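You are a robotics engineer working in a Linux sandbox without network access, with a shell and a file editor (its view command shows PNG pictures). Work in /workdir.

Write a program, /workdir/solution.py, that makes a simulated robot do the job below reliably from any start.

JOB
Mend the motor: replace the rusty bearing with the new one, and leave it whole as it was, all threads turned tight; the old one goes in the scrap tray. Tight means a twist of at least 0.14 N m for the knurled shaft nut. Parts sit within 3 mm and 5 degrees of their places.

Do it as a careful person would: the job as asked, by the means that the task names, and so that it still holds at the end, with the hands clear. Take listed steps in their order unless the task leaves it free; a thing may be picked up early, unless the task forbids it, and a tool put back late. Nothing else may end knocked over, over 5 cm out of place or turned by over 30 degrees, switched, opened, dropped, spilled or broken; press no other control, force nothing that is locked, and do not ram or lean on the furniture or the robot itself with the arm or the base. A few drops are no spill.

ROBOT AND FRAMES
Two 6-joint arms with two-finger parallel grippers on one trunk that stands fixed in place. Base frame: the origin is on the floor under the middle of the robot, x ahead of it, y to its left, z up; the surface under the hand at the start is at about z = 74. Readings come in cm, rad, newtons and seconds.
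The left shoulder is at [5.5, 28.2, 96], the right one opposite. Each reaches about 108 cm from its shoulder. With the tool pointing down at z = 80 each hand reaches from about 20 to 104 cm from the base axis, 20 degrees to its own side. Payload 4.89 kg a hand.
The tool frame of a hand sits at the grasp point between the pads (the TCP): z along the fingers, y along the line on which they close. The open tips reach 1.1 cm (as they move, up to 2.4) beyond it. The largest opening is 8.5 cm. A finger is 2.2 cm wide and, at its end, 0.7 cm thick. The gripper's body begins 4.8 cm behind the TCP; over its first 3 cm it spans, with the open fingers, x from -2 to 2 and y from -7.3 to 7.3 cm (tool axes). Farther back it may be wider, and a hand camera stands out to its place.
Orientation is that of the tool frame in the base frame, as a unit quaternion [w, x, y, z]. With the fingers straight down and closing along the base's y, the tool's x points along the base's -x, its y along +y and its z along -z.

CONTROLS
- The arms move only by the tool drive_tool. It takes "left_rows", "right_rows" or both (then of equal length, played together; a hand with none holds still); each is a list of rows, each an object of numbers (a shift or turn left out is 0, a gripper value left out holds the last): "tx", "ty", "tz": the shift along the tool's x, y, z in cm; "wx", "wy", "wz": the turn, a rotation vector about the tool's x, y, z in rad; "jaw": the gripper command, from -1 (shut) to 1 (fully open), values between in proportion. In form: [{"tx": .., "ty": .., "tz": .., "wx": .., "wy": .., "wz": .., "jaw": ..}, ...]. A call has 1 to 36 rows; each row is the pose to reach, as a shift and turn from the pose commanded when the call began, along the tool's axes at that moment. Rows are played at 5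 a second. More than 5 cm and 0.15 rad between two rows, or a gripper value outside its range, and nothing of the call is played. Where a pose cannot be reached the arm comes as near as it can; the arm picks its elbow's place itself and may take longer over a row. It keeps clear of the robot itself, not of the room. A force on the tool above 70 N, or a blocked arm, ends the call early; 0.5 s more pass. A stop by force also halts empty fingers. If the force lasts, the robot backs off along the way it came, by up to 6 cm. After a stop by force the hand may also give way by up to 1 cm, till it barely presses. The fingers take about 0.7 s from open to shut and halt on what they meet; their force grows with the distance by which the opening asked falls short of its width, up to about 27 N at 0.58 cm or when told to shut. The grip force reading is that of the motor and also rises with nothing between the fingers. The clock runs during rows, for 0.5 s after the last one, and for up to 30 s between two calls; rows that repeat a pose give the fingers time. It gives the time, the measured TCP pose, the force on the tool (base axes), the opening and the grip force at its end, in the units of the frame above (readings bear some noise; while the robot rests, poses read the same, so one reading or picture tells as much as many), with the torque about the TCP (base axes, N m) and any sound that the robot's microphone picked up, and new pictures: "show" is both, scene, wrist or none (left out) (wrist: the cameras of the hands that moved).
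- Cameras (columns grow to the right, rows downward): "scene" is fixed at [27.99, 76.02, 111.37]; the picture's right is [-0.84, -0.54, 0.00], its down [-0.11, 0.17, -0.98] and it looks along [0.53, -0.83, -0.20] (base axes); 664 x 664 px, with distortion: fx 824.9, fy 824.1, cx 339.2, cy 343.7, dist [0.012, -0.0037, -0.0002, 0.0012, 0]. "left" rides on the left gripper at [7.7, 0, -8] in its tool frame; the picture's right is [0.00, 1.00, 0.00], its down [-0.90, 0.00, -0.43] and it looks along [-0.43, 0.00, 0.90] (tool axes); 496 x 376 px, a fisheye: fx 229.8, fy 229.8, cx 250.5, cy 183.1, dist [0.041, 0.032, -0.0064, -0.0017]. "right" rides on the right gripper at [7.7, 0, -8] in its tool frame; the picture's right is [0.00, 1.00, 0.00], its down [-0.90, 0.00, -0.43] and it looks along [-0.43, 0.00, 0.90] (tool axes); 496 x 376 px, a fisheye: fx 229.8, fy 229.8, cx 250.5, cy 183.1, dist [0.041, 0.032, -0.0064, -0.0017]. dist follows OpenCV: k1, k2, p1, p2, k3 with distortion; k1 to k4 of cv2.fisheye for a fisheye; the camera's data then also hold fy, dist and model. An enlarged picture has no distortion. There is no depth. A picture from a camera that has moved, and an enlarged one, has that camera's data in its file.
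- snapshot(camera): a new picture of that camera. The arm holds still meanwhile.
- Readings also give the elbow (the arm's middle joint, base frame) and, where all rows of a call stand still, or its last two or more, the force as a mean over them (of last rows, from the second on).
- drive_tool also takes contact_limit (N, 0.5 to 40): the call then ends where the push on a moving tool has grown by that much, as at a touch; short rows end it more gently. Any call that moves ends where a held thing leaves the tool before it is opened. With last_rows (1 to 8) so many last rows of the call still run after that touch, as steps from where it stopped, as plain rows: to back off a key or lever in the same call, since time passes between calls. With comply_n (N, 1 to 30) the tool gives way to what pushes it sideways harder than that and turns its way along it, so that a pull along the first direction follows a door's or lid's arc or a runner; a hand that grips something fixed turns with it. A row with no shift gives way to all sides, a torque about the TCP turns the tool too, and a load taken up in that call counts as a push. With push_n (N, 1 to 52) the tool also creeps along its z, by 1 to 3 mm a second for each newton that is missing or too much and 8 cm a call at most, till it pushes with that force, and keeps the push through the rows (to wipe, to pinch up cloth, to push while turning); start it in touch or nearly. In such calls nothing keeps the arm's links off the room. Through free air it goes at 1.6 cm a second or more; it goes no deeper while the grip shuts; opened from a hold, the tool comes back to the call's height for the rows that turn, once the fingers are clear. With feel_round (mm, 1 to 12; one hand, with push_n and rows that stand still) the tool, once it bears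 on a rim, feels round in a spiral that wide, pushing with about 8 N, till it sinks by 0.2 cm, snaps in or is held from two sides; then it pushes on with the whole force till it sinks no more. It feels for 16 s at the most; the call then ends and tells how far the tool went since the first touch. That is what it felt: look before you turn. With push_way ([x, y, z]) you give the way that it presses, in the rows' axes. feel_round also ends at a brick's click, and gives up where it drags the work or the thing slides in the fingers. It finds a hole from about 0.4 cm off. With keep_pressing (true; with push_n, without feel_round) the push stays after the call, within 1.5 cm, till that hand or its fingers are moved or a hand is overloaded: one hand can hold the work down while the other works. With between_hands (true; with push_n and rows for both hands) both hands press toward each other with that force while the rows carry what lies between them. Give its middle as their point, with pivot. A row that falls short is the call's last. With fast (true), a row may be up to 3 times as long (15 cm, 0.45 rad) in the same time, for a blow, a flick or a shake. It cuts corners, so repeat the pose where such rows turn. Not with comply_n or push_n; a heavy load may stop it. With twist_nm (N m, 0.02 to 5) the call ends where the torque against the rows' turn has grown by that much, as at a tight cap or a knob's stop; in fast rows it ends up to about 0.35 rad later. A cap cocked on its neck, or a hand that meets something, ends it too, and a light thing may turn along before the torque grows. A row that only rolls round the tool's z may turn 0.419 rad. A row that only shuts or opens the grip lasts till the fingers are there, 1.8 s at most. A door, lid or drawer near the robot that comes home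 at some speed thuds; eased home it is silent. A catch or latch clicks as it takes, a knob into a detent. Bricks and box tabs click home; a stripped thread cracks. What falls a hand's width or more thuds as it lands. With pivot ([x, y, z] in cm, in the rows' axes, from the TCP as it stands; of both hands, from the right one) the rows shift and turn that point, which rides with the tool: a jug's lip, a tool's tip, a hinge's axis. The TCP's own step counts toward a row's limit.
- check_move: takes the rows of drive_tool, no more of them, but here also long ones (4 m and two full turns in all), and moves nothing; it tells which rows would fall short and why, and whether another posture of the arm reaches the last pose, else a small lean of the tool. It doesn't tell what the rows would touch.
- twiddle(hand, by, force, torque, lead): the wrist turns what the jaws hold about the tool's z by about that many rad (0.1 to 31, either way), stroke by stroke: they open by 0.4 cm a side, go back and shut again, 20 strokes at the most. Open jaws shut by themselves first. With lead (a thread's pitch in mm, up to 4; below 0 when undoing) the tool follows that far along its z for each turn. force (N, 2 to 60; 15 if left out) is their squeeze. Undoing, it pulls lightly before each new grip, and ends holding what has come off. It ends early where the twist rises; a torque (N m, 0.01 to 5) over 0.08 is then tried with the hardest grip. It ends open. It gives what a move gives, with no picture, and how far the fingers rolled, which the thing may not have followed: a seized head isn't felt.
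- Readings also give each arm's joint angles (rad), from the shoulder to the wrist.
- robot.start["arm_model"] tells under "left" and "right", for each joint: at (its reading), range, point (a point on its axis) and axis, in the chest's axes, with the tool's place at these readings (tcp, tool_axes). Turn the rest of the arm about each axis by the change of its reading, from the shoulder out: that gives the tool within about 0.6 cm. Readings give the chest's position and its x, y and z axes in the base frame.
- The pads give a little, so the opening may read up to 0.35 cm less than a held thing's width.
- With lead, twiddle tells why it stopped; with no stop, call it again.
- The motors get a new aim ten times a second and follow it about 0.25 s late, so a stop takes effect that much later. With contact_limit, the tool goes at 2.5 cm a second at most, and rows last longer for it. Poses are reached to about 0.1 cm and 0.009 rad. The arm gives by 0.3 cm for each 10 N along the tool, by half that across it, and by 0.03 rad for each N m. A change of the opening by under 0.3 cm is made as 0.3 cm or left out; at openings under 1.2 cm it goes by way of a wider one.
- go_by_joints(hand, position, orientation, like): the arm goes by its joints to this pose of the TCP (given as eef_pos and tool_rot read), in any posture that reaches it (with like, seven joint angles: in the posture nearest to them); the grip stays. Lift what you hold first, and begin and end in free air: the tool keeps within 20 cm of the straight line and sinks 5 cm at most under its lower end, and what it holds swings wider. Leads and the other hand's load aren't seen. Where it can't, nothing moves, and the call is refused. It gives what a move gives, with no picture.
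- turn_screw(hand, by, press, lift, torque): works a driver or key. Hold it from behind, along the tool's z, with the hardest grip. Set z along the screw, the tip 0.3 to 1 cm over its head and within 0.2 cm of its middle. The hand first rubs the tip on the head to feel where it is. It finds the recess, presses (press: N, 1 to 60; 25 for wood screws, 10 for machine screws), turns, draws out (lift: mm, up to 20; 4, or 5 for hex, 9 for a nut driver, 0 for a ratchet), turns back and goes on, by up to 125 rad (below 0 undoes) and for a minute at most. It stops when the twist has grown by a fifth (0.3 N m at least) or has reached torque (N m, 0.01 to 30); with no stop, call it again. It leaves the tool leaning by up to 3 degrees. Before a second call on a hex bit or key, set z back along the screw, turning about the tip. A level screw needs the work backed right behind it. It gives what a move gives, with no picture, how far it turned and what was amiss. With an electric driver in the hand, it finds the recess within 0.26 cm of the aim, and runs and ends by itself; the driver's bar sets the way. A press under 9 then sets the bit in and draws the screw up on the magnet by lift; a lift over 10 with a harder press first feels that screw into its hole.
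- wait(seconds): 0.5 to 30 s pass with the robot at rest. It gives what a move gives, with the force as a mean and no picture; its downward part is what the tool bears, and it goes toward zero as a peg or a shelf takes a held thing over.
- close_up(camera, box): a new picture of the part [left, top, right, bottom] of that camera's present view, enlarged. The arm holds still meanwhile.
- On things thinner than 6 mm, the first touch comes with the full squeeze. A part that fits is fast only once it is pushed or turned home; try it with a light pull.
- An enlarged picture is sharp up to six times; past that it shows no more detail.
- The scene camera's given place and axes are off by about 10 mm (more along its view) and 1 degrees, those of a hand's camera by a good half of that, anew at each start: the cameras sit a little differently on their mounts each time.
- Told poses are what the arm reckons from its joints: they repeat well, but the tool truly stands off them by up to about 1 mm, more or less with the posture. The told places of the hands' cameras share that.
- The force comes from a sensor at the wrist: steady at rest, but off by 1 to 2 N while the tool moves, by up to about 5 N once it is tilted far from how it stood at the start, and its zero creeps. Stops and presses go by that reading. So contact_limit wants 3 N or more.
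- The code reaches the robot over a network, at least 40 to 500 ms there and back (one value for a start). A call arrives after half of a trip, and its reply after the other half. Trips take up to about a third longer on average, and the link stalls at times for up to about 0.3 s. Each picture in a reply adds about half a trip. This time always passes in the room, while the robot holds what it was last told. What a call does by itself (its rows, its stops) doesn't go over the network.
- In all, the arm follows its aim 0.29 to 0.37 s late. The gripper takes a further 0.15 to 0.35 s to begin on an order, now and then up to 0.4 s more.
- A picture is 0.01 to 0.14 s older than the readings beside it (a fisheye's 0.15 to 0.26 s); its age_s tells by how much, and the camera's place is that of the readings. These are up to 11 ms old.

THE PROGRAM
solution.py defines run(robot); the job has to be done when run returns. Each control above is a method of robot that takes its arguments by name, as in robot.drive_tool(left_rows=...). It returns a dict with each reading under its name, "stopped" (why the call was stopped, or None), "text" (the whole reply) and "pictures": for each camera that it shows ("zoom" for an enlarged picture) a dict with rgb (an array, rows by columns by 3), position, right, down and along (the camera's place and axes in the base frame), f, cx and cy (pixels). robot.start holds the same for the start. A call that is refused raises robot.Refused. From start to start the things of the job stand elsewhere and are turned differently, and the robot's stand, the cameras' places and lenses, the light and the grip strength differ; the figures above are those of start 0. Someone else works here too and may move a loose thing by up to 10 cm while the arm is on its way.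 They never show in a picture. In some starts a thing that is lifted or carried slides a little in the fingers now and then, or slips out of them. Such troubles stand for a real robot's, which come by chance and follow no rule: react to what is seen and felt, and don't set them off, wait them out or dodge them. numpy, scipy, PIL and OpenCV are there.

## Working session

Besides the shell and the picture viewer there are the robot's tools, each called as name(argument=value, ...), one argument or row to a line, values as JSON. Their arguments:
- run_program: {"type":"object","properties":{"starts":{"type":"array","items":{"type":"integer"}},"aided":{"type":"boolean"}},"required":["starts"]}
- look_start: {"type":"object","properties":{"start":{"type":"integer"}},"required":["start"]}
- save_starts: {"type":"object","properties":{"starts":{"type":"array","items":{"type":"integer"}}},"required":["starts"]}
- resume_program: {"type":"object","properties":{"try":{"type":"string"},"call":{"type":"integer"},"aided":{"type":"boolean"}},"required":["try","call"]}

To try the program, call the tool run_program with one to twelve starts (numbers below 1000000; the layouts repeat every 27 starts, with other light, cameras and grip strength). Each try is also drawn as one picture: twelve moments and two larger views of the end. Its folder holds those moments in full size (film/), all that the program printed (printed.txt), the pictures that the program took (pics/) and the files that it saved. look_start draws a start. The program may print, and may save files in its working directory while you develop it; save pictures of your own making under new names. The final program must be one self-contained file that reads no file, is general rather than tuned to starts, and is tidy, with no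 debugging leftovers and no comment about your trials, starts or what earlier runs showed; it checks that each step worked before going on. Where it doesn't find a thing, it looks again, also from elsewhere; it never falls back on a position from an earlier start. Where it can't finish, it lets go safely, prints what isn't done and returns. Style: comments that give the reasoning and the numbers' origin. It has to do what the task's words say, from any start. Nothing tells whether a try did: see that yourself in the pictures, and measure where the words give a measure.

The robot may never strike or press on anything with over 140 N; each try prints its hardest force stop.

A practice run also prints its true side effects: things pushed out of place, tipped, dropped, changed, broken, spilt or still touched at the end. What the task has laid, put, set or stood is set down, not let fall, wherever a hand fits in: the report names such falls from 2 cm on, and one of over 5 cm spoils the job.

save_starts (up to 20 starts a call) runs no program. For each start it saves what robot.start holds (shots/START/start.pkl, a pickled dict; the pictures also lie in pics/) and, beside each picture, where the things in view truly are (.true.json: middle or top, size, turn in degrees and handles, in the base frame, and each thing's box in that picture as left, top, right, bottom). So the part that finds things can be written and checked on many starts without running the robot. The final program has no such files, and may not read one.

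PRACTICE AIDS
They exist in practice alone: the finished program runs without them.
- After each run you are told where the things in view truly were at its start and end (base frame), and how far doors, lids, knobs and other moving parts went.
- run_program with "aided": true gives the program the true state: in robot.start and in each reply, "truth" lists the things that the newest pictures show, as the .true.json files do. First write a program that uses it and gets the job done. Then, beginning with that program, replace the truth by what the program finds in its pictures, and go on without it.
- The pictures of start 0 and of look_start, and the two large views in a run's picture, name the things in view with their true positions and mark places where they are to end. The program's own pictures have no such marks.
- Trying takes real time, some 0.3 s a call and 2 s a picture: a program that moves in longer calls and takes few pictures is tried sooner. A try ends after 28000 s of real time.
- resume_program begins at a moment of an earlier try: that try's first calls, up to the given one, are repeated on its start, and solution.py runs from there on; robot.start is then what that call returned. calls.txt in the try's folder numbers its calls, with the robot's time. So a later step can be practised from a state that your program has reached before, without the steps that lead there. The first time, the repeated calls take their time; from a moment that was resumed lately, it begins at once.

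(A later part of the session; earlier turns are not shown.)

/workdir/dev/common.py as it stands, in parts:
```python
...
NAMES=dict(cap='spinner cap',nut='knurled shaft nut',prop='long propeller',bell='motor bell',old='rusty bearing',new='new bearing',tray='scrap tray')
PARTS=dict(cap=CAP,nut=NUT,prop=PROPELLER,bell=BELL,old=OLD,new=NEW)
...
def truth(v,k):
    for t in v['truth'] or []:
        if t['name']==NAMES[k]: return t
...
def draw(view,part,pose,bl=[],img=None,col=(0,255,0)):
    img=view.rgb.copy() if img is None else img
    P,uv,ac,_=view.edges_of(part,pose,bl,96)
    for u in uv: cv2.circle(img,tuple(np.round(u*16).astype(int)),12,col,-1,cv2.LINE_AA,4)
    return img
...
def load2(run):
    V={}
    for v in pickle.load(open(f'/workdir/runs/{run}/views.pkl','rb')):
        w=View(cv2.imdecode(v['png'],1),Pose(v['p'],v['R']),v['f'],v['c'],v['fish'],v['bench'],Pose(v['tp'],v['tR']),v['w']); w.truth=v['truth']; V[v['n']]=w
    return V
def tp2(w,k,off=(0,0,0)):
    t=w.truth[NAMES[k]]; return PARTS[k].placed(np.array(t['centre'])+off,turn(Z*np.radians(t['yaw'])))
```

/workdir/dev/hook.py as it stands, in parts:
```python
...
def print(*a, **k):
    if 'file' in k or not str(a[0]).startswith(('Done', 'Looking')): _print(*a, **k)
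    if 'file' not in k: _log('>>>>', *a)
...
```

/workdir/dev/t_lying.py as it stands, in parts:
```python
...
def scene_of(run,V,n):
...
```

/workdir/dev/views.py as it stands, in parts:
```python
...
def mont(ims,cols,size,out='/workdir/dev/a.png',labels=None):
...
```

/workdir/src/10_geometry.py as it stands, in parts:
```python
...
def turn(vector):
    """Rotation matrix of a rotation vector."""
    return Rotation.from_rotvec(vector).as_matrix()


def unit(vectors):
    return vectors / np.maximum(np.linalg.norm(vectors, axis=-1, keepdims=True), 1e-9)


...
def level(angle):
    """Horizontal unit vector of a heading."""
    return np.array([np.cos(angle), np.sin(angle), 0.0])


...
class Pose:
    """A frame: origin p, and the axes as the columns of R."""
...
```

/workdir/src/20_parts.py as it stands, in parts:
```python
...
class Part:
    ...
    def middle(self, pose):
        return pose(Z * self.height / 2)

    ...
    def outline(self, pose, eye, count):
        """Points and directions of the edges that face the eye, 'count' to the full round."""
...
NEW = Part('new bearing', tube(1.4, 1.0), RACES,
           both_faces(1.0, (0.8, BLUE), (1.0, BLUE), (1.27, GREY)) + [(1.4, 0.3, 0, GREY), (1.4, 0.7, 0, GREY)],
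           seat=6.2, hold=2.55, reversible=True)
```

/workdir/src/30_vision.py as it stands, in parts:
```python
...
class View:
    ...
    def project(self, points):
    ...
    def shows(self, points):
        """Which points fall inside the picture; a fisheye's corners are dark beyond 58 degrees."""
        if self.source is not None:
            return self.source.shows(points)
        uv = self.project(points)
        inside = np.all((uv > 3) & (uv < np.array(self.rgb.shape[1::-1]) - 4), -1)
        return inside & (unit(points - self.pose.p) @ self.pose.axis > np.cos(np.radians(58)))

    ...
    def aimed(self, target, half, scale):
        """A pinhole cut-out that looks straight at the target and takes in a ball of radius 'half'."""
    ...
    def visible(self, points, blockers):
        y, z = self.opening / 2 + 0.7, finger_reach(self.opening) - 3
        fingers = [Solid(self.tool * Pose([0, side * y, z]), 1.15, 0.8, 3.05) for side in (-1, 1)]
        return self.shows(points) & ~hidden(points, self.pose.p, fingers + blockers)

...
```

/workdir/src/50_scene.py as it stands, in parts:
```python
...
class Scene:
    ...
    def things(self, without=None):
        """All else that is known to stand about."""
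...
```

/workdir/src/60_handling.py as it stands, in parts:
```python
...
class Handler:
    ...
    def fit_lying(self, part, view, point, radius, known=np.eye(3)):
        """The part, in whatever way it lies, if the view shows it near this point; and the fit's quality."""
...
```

```bash
cd /workdir; sed -n 1,400p runs/019_start132/log.txt | grep -n -E "suspects|fit new|learn|inspect|snapshot|close_up" | sed -n 1,90p | cut -c1-220; cat dev/views.py | head -40
```

```text
3:3 l get_bearings/overview/snapshot snapshot taken
4:   # learn 0.2s tray (array([ 73.5, -10.5,   0. ]), -25) true []
7:5 l get_bearings/overview/snapshot snapshot 
8:   # learn 0.2s tray (array([ 73.5, -10.5,   0. ]), -25) true []
10:7 l get_bearings/overview/snapshot snapshot 
11:   # learn 0.2s tray (array([ 73.5, -10.5,   0. ]), -25) true [([73.5, -9.8, 75.4], -114.0)]
26:20 l get_bearings/overview/snapshot snapshot 
27:   # learn 0.2s tray (array([ 73.5, -10.5,   0. ]), -25) true [([73.5, -9.8, 75.4], -114.0)]
28:21 l get_bearings/close_up close_up 
31:23 l get_bearings/calibrate/close_up close_up 
34:25 l get_bearings/calibrate/close_up close_up 
37:27 l get_bearings/calibrate/close_up close_up 
41:30 l get_bearings/calibrate/close_up close_up 
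44:32 l get_bearings/calibrate/close_up close_up 
48:34 l get_bearings/overview/snapshot snapshot 
49:   # learn 0.1s tray (array([ 74., -10.,   0.]), -20) true [([73.5, -9.8, 75.4], -114.0)]
50:35 l get_bearings/close_up close_up 
52:36 l get_bearings/close_up close_up 
55:38 l get_bearings/overview/snapshot snapshot 
56:   # learn 0.2s tray (array([74.5, -8.5,  0. ]), -15) true []
57:   # suspects 0.0s [[66.5, -9.5, 75.2], [77.0, 17.0, 75.2], [77.0, -19.5, 75.2], [80.0, 17.0, 75.2], [86.0, 9.0, 75.2], [81.5, 7.0, 75.2]]
58:39 l get_bearings/sightings/close_up close_up 
59:      fit new bearing n1 q0.00 
60:      fit new bearing n71 q0.54 [66.5  -8.64 75.89] lean 71
61:      fit new bearing n71 q0.59 [66.81 -5.07 78.27] lean 69
62:40 l get_bearings/sightings/close_up close_up 
63:      fit new bearing n1 q0.06 [77.1  16.1  74.94] lean 4
64:      fit new bearing n71 q0.19 [76.69 15.92 75.67] lean 86
65:41 l get_bearings/sightings/close_up close_up 
66:      fit new bearing n1 q0.04 [ 76.11 -18.59  75.14] lean 3
67:      fit new bearing n71 q0.31 [ 76.16 -19.56  75.85] lean 39
68:      fit new bearing n71 q0.13 [ 78.2  -13.71  77.97] lean 48
69:42 l get_bearings/sightings/close_up close_up 
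70:      fit new bearing n1 q0.03 [80.37 14.62 75.14] lean 2
71:      fit new bearing n71 q0.13 [77.5  16.72 75.45] lean 73
72:43 l get_bearings/sightings/close_up close_up 
73:      fit new bearing n1 q0.00 
74:      fit new bearing n71 q0.00 
75:      fit new bearing n71 q0.00 
76:      fit new bearing n71 q0.42 [80.11 16.   82.7 ] lean 65
77:      fit new bearing n71 q0.46 [79.18 17.88 85.33] lean 58
78:44 l get_bearings/sightings/close_up close_up 
79:      fit new bearing n1 q0.00 
80:      fit new bearing n71 q0.00 
81:      fit new bearing n71 q0.00 
82:      fit new bearing n71 q0.00 
83:      fit new bearing n71 q0.40 [79.76 12.41 82.81] lean 49
84:      fit new bearing n71 q0.27 [76.6  15.76 85.57] lean 94
86:46 l get_bearings/overview/snapshot snapshot 
87:   # learn 0.1s tray (array([74. , -9.5,  0. ]), -25) true [([73.5, -9.8, 75.4], -114.0)]
90:47 [84] l inspect/look_at/travel  n13  p[80.48 12.68 92.74] a[-0.  0.  0.] f[-0. -0.  1.] t-0.01 w8.53 g0.1 
91:48 l inspect/look_at/close_up close_up 
93:   # inspect 0.4s spinner cap mid [80.58 12.61 85.58] lean 0 yaw -0.0 ERR [ 0.08  0.11 -0.02] ttilt 0 tyaw -90.0
101:55 l set_down/check_load/close_up close_up 
107:59 [104] l inspect/look_at/travel  n4  p[76.09 23.22 82.22] a[-0. -0. -0.] f[1. 0. 0.] t-0.01 w3.37 g0.0 
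108:60 [106] l inspect/look_at/grip  n1  p[76.09 23.23 82.24] a[-0. -0. -0.] f[ 0.  0. -0.] t-0.01 w3.67 g0.0 
109:61 l inspect/look_at/close_up close_up 
111:   # inspect 0.4s spinner cap mid [76.1  23.22 75.09] lean 0 yaw -0.0 ERR [ 0.1   0.12 -0.01] ttilt 0 tyaw -90.0
113:62 [109] l inspect/look_at/travel  n10  p[80.59 12.57 90.3 ] a[-0.  0. -0.] f[0. 1. 0.] t-0.02 w3.67 g0.0 
114:63 [110] l inspect/look_at/grip  n1  p[80.59 12.58 90.3 ] a[-0.  0. -0.] f[0. 1. 0.] t0.0 w4.35 g0.1 
115:64 l inspect/look_at/close_up close_up 
117:   # inspect 0.4s shaft nut mid [80.56 12.62 83.68] lean 0 yaw 0.0 ERR [ 0.06  0.12 -0.02] ttilt 0 tyaw -90.0
172:118 l set_down/check_load/close_up close_up 
178:122 [222] l inspect/look_at/travel  n4  p[74.48  3.67 81.37] a[0. 0. 0.] f[ 0.  0. -0.] t-0.02 w4.01 g0.1 
179:123 [223] l inspect/look_at/grip  n1  p[74.49  3.67 81.37] a[0. 0. 0.] f[ 0.  0. -0.] t-0.01 w4.39 g0.0 
180:124 l inspect/look_at/close_up close_up 
182:   # inspect 0.4s shaft nut mid [74.51  3.71 74.64] lean 0 yaw 112.7 ERR [ 0.11  0.11 -0.06] ttilt 0 tyaw -112.0
184:125 [226] l inspect/look_at/travel  n10  p[80.5  12.69 91.92] a[0. 0. 0.] f[-0.  0.  0.] t0.0 w4.39 g0.1 
185:126 l inspect/look_at/close_up close_up 
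187:   # inspect 1.0s propeller mid [80.56 12.64 82.31] lean 0 yaw -89.9 ERR [ 0.06  0.14 -0.09] ttilt 0 tyaw -90.0
195:133 l set_down/check_load/close_up close_up 
201:137 [253] l inspect/look_at/travel  n18  p[71.5  18.71 84.18] a[ 0.08 -0.    0.  ] f[-0.  0. -0.] t0.0 w3.77 g0.0 
202:138 [255] l inspect/look_at/grip  n1  p[71.51 18.71 84.18] a[ 0.08 -0.    0.  ] f[ 0.  0. -0.] t-0.01 w4.08 g0.0 
203:139 l inspect/look_at/close_up close_up 
205:   # inspect 1.6s propeller mid [71.54 18.69 74.54] lean 0 yaw -85.6 ERR [ 0.04  0.09 -0.06] ttilt 0 tyaw -86.0
207:140 [259] l inspect/look_at/travel  n9  p[80.54 12.63 88.67] a[ 0. -0. -0.] f[-0.  1.  0.] t0.02 w4.08 g0.1 
208:141 [260] l inspect/look_at/grip  n1  p[80.54 12.64 88.68] a[ 0. -0. -0.] f[-0.  0.  0.] t0.01 w6.87 g0.0 
209:142 l inspect/look_at/close_up close_up 
211:   # inspect 0.7s motor bell mid [80.55 12.62 79.9 ] lean 0 yaw 0.2 ERR [ 0.05  0.12 -0.1 ] ttilt 0 tyaw -90.0
218:148 l set_down/check_load/close_up close_up 
224:152 [284] l inspect/look_at/travel  n5  p[78.95 30.61 83.55] a[ 0. -0.  0.] f[-0.  0.  0.] t0.01 w6.73 g0.0 
225:153 [286] l inspect/look_at/grip  n1  p[78.96 30.61 83.53] a[ 0. -0.  0.] f[-0.  0.  0.] t0.0 w7.0 g0.0 
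226:154 l inspect/look_at/close_up close_up 
228:   # inspect 1.0s motor bell mid [78.98 30.63 75.74] lean 0 yaw 0.3 ERR [ 0.08  0.13 -0.06] ttilt 0 tyaw -90.0
230:155 [290] l inspect/look_at/travel  n12  p[80.57 12.63 88.1 ] a[-0.    0.01  0.  ] f[0. 1. 0.] t-0.01 w7.0 g0.1 
231:156 l inspect/look_at/close_up close_up 
233:   # inspect 0.6s rusty bearing mid [80.58 12.64 80.63] lean 0 yaw -0.0 ERR [ 0.08  0.14 -0.07] ttilt 0 tyaw -90.0
241:163 l set_down/check_load/close_up close_up 
251:169 l scrap/overview/snapshot snapshot 
252:   # learn 0.2s tray (array([ 74., -10.,   0.]), -25) true [([73.5, -9.8, 75.4], -114.0)]
import pickle,cv2,numpy as np,sys
def load(d):
    V=pickle.load(open(f'/workdir/runs/{d}/views.pkl','rb'))
    for v in V:
        v['pic']['rgb']=cv2.imdecode(v['pic']['png'],1); v['run']=d
    return V
def mont(ims,cols,size,out='/workdir/dev/a.png',labels=None):
    o=[]
    for n,i in enumerate(ims):
        k=size/max(i.shape[:2]); i=cv2.resize(i,None,fx=k,fy=k,interpolation=cv2.INTER_AREA if k<1 else cv2.INTER_CUBIC)
        if not o: shape=i.shape
        b=np.zeros((max(shape[0],1),size,3),np.uint8); h=min(i.shape[0],b.shape[0]); b[:h,:min(size,i.shape[1])]=i[:h,:size,::-1]
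        if labels: cv2.putText(b,str(labels[n]),(3,14),0,0.45,(0,255,255),1)
        o.append(b)
    while len(o)%cols: o.append(o[0]*0)
    cv2.imwrite(out,np.vstack([np.hstack(o[i:i+cols]) for i in range(0,len(o),cols)]))
```

```bash
cd /workdir; grep -n -E "new bearing" runs/019_start132/log.txt | sed -n 22,50p | cut -c1-200; cat > dev/t_p.py <<'E'
import sys; sys.path.insert(0,'dev')
from common import *
run='019_start132'; V=load2(run)
ims=[V[38].rgb,V[46].rgb]
for n,pt in ((39,[66.5,-9.5,75.2]),(172,[66.81,-5.07,78.27]),(174,[68.7,-5.4,77])):
    h=Handler.__new__(Handler); h.scene=scene_of(run,V,n); h.scene.where.pop(NEW,None)
    if n==39: h.scene.tray=Pose([74.5,-8.5,0],turn(Z*np.radians(-15)))
    p,q=h.fit_lying(NEW,V[n],np.array(pt),2.5); print(n,q,p and (NEW.middle(p),np.degrees(p.lean)))
    ims.append(draw(V[n],NEW,p,h.scene.things(NEW)) if p else V[n].rgb)
mont(ims,3,496)
E
python dev/t_p.py
```

```text
89:>>>> Done: find the motor, the new bearing and the tray
258:      fit new bearing n1 q0.51 [66.1  -5.15 78.6 ] lean 63
259:      fit new bearing n71 q0.72 [68.89 -5.29 74.71] lean 57
262:      fit new bearing n1 q0.32 [68.7  -5.97 74.66] lean 57
263:      fit new bearing n71 q0.22 [68.69 -4.54 75.45] lean 74
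264:      fit new bearing n71 q0.28 [68.93 -3.14 78.02] lean 76
265:   # inspect 3.3s new bearing mid [69.01 -5.33 74.48] lean 57 yaw -24.0 ERR [-16.69  -2.53  -0.02] ttilt 0 tyaw -35.0
266:>>>> Trying again: there is no room to grip the new bearing.
269:      fit new bearing n1 q0.72 [68.65 -5.59 74.88] lean 56
272:      fit new bearing n1 q0.38 [68.8  -5.8  74.45] lean 56
273:      fit new bearing n71 q0.48 [68.3  -6.58 74.22] lean 67
274:      fit new bearing n71 q0.47 [66.02 -7.71 78.39] lean 68
275:   # inspect 2.6s new bearing mid [68.62 -5.57 74.93] lean 57 yaw -23.9 ERR [-17.08  -2.77   0.43] ttilt 0 tyaw -35.0
276:>>>> Trying again: there is no room to grip the new bearing.
279:      fit new bearing n1 q0.46 [68.22 -6.47 74.94] lean 56
280:      fit new bearing n71 q0.71 [68.7  -5.24 75.07] lean 55
283:      fit new bearing n1 q0.56 [68.4  -6.65 74.85] lean 59
284:      fit new bearing n71 q0.53 [68.22 -6.38 74.84] lean 71
285:      fit new bearing n71 q0.44 [66.91 -6.76 77.39] lean 70
286:   # inspect 3.4s new bearing mid [68.71 -5.24 75.04] lean 56 yaw -23.9 ERR [-16.99  -2.44   0.54] ttilt 0 tyaw -35.0
287:>>>> Trying again: there is no room to grip the new bearing.
290:      fit new bearing n1 q0.73 [68.79 -5.3  74.84] lean 56
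293:      fit new bearing n1 q0.35 [68.92 -6.03 74.1 ] lean 55
294:      fit new bearing n71 q0.44 [68.03 -6.16 75.38] lean 66
295:      fit new bearing n71 q0.35 [66.56 -7.41 77.34] lean 72
296:   # inspect 2.6s new bearing mid [68.8  -5.3  74.81] lean 56 yaw -23.9 ERR [-16.9   -2.5    0.31] ttilt 0 tyaw -35.0
297:>>>> Trying again: there is no room to grip the new bearing.
300:      fit new bearing n1 q0.58 [69.07 -5.35 74.71] lean 52
301:      fit new bearing n71 q0.70 [68.32 -6.21 75.02] lean 56Traceback (most recent call last):
  File "/workdir/dev/t_p.py", line 6, in <module>
    h=Handler.__new__(Handler); h.scene=scene_of(run,V,n); h.scene.where.pop(NEW,None)
                                        ^^^^^^^^
NameError: name 'scene_of' is not defined
```

View /workdir/dev/a.png

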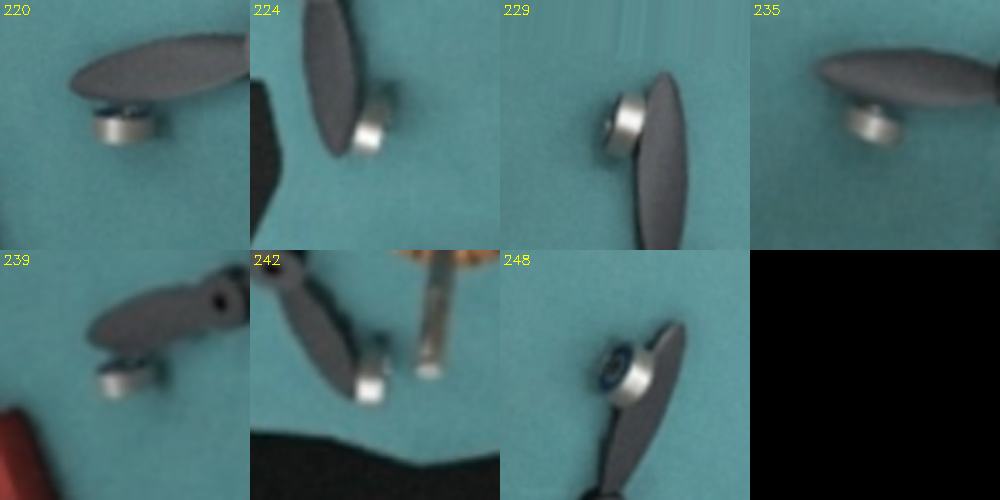

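```bash
cd /workdir; sed -i 's/^from common import \*/from common import *\nfrom t_lying import scene_of/' dev/t_p.py; python dev/t_p.py
```

```text
39 0.5702085952304085 (array([66.83, -5.25, 78.08]), np.float64(69.14311304274791))
172 0.8023379638070851 (array([67.75, -7.75, 74.8 ]), np.float64(56.97838462251172))
174 0.52 None
```

View /workdir/dev/a.png

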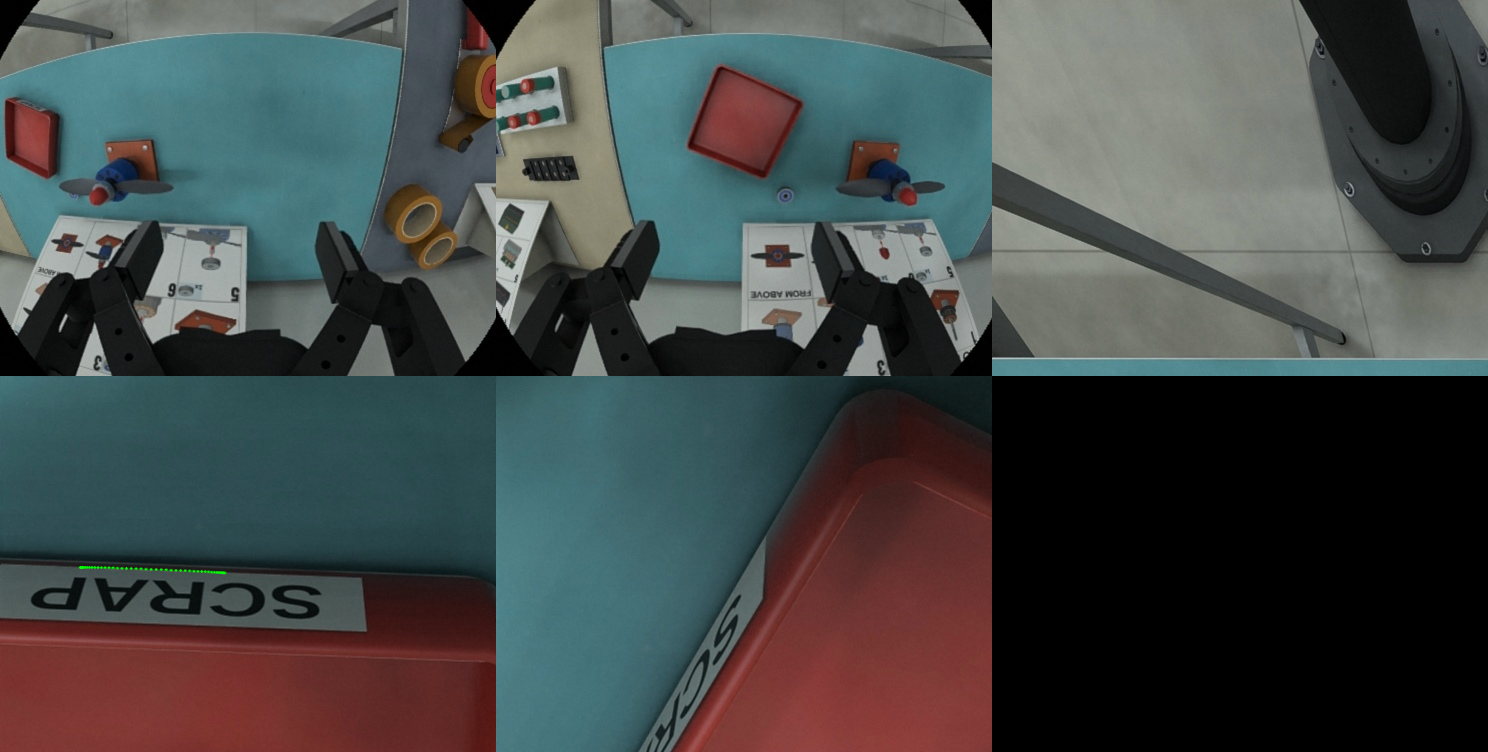

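```bash
cd /workdir; cat > dev/t_p2.py <<'E'
import sys; sys.path.insert(0,'dev')
from common import *
run='019_start132'; V=load2(run)
pt=np.array([66.5,-9.5,75.2])
print(V[38].project(pt),V[38].shows(pt[None]))
for n in (39,40,41): print(V[n].project(pt),V[n].f,V[n].centre,V[n].pose.axis,V[38].pose.axis, V[n].rgb.shape)
print(V[39].project(np.array([66.83,-5.25,78.08])))
E
python dev/t_p2.py; grep -n "^3[6-9]\|^4[0-2]" runs/019_start132/calls.txt | cut -c1-200 | head; ls runs/019_start132/pics | head -30
```

```text
[ 22.32 100.53] [ True]
[180.23 416.45] [256.7 256.7] [550.3 550.3] [ 0.43  0.01 -0.9 ] [ 0.43  0.01 -0.9 ] (496, 496, 3)
[-767.02 -107.96] [1069.1 1069.1] [773.3 449.6] [ 0.43  0.01 -0.9 ] [ 0.43  0.01 -0.9 ] (496, 496, 3)
[149.76  53.84] [588.4 588.4] [997.5 360.7] [ 0.43  0.01 -0.9 ] [ 0.43  0.01 -0.9 ] (496, 496, 3)
[187.49 419.25]
36:36 60.6 s close_up
37:37 64.0 s drive_tool
38:38 64.3 s snapshot
39:39 64.6 s close_up
40:40 66.1 s close_up
41:41 67.0 s close_up
42:42 68.7 s close_up
000_left.json
000_left.png
000_right.json
000_right.png
000_scene.json
000_scene.png
004_left.json
004_left.png
006_left.json
006_left.png
009_left.json
009_left.png
026_left.json
026_left.png
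027_zoom.json
027_zoom.png
029_zoom.json
029_zoom.png
032_zoom.json
032_zoom.png
034_zoom.json
034_zoom.png
038_zoom.json
038_zoom.png
041_zoom.json
041_zoom.png
043_left.json
043_left.png
044_zoom.json
044_zoom.png
```

```bash
cd /workdir; cat > dev/t_share.py <<'E'
import sys; sys.path.insert(0,'dev')
from common import *
from t_lying import scene_of
from concurrent.futures import ProcessPoolExecutor
import re
WAYS=np.array([level(k*np.pi/8)[:2] for k in range(8)])
def shares(v,part,pose,bl):
    P,D=part.outline(pose,v.pose.p,64); keep=v.visible(P,bl); uv=v.project(P); al=unit(v.project(P+0.01*D)-uv)
    w=(al@WAYS.T)**2
    return keep.mean(),(w[keep].sum(0)/w.sum(0)).min()
def job(run):
    V=load2(run); out=[]
    what={}
    for l in open(f'runs/{run}/log.txt'):
        m=re.match(r'(\d+) [lr] (\S+) close_up',l)
        if m: what[int(m[1])]=m[2]
    for n,v in V.items():
        if v.fisheye is not None or not any(s in what.get(n,'') for s in ('check_load','look_at')): continue
        s=scene_of(run,V,n)
        best=None
        for k,part in PARTS.items():
            t=v.truth.get(NAMES[k])
            if not t or t['tilt']>10: continue
            d=np.abs(v.project(np.array(t['centre']))-248).max()
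            if d<60 and (best is None or t['centre'][2]>best[0]): best=(t['centre'][2],k)
        if best:
            k=best[1]; part=PARTS[k]; pose=tp2(v,k)
            cut=v.aimed(part.middle(pose),part.span+part.height/2+0.8,40/np.sqrt(part.span))
            out.append((k,what[n].split('/')[-2],*shares(cut,part,pose,s.things(part))))
    return out
if __name__=='__main__':
    runs=[d.split('/')[-1] for d in sorted(glob.glob('runs/019*'))]
    with ProcessPoolExecutor(2) as ex: R=sum(ex.map(job,runs),[])
    for key in sorted({r[:2] for r in R}):
        a=np.array([r[2:] for r in R if r[:2]==key]); print(key,len(a),'share',np.percentile(a[:,0],[0,10,50]),'worst',np.percentile(a[:,1],[0,10,50]))
E
python dev/t_share.py; for r in runs/019*; do grep -m1 -B60 "Done: find" $r/log.txt | grep "fit new" | awk '{print $5}' | sort | tail -1; done | tr '\n' ' '
```

```text
('bell', 'check_load') 23 share [0.88 0.93 0.94] worst [0.78 0.87 0.88]
('bell', 'look_at') 35 share [0.89 0.9  1.  ] worst [0.87 0.89 1.  ]
('cap', 'check_load') 23 share [0.58 0.59 0.62] worst [0.35 0.36 0.38]
('cap', 'look_at') 57 share [1. 1. 1.] worst [1. 1. 1.]
('new', 'check_load') 11 share [0.8  0.81 0.85] worst [0.61 0.63 0.7 ]
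('new', 'look_at') 35 share [0.   0.   0.82] worst [0.   0.   0.72]
('nut', 'check_load') 23 share [0.64 0.67 0.69] worst [0.38 0.4  0.42]
('nut', 'look_at') 58 share [0.89 0.89 0.89] worst [0.87 0.87 0.87]
('old', 'check_load') 10 share [0.86 0.86 0.86] worst [0.69 0.7  0.72]
('old', 'look_at') 12 share [0.82 0.82 0.82] worst [0.72 0.72 0.72]
('prop', 'check_load') 23 share [0.91 0.91 0.91] worst [0.88 0.88 0.89]
('prop', 'look_at') 46 share [0.9  0.94 0.97] worst [0.83 0.9  0.97]
q0.72 q0.80 q0.59 q0.80 q0.81 q0.80 q0.81 q0.71 q0.75 q0.83 q0.82 q0.82 
```

```bash
cd /workdir; cat dev/sub.py; cat dev/x_drop.py; cat dev/t_grasp.py; cp -r src dev/src_bak2
```

```text
def sub(p,*pairs):
    p='/workdir/src/'+p if '/' not in p else p
    s=open(p).read()
    for a,b in pairs:
        assert s.count(a)==1,(p,a,s.count(a))
        s=s.replace(a,b)
    open(p,'w').write(s)
def between(p,a,b,new):
    p='/workdir/src/'+p if '/' not in p else p
    s=open(p).read(); assert s.count(a)==1,(a,s.count(a)); i=s.index(a); j=s.index(b,i) if b else len(s)
    open(p,'w').write(s[:i]+new+s[j:])
_drive = Arm.drive
_D = dict(rng=None, done={}, p=0.5, most=1)
def _drop_drive(self, rows, **options):
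    if _D['rng'] is None: _D['rng'] = np.random.default_rng(int(self.lens['rgb'].sum()) + 7)
    rng, part, where = _D['rng'], self.load, _stack()
    if part is not None and 'travel' in where and len(rows) > 5 and _D['done'].get(part, 0) < _D['most'] and rng.random() < _D['p']:
        _D['done'][part] = _D['done'].get(part, 0) + 1
        k = int(rng.integers(0, len(rows) - 2))
        rows = [dict(r) for r in rows[:k + 3]]
        for r in rows[k:]: r['jaw'] = min(2 * (self.opening + 0.8) / OPEN - 1, 1)
        self.robot.drive_tool(**{self.side + '_rows': rows})
        _log('>>>> INJECTED DROP', part.name)
        return _drive(self, [{'jaw': 2 * self.asked / OPEN - 1}])
    return _drive(self, rows, **options)
Arm.drive = _drop_drive
import sys; sys.path.insert(0,'dev')
from common import *
class R: pass
def make(start=0):
    r=R(); r.start=pickle.load(open(f'shots/{start}/start.pkl','rb')); return Repair(r)
h=make(); s=h.scene; s.motor=Pose([85.5,12.5,0]); s.leaflet=Pose([94,12.5,0]); s.tray=Pose([80,-15,0])
rng=np.random.default_rng(int(sys.argv[2]) if len(sys.argv)>2 else 0)
def drop(part,xy,R):
    for z in np.arange(95,73,-0.05):
        pose=part.placed(np.r_[xy,z],R); H=pose(part.hull())
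        if gap(H,s.ground()+s.things()).min()<0.02: return pose
for key in sys.argv[1].split(','):
    part=PARTS[key]; bad=[]; N=0; tmax=0
    while N<40:
        xy=s.motor.p[:2]+rng.uniform(-10,8,2)
        R=turn(Z*rng.uniform(0,6.3))@turn(Y*(rng.choice([0,np.pi/2,np.pi]) if key!='prop' else 0))
        pose=drop(part,xy,R); low=part.middle(pose)[2]-part.sag(R)-74
        if low>0.9 or abs(low-(s.floor_under(pose.p)-74))>0.15: continue
        N+=1; s.where={part:pose}; t=time.time()
        try:
            tool,w,o=h.plan_grasp(part,pose); 
            if np.linalg.norm(tool.p[:2]-part.middle(pose)[:2])>3 or abs(o-w-0.6)<0.01: print('  ',key,np.round(part.middle(pose)-s.on_axis(0),1),'lean',round(np.degrees(pose.lean)),round(np.degrees(heading(R[:,0]))),'->',tool.p-part.middle(pose),angles_of(tool.R),round(w,1),round(o-w,1))
        except Mishap: print('FAIL',key,np.round(part.middle(pose)-s.on_axis(0),1),'lean',round(np.degrees(pose.lean)),'head',round(np.degrees(heading(pose.axis if key!='prop' else R[:,0]))))
        tmax=max(tmax,time.time()-t); s.where={}
    print(key,'tmax',round(tmax,1))
```

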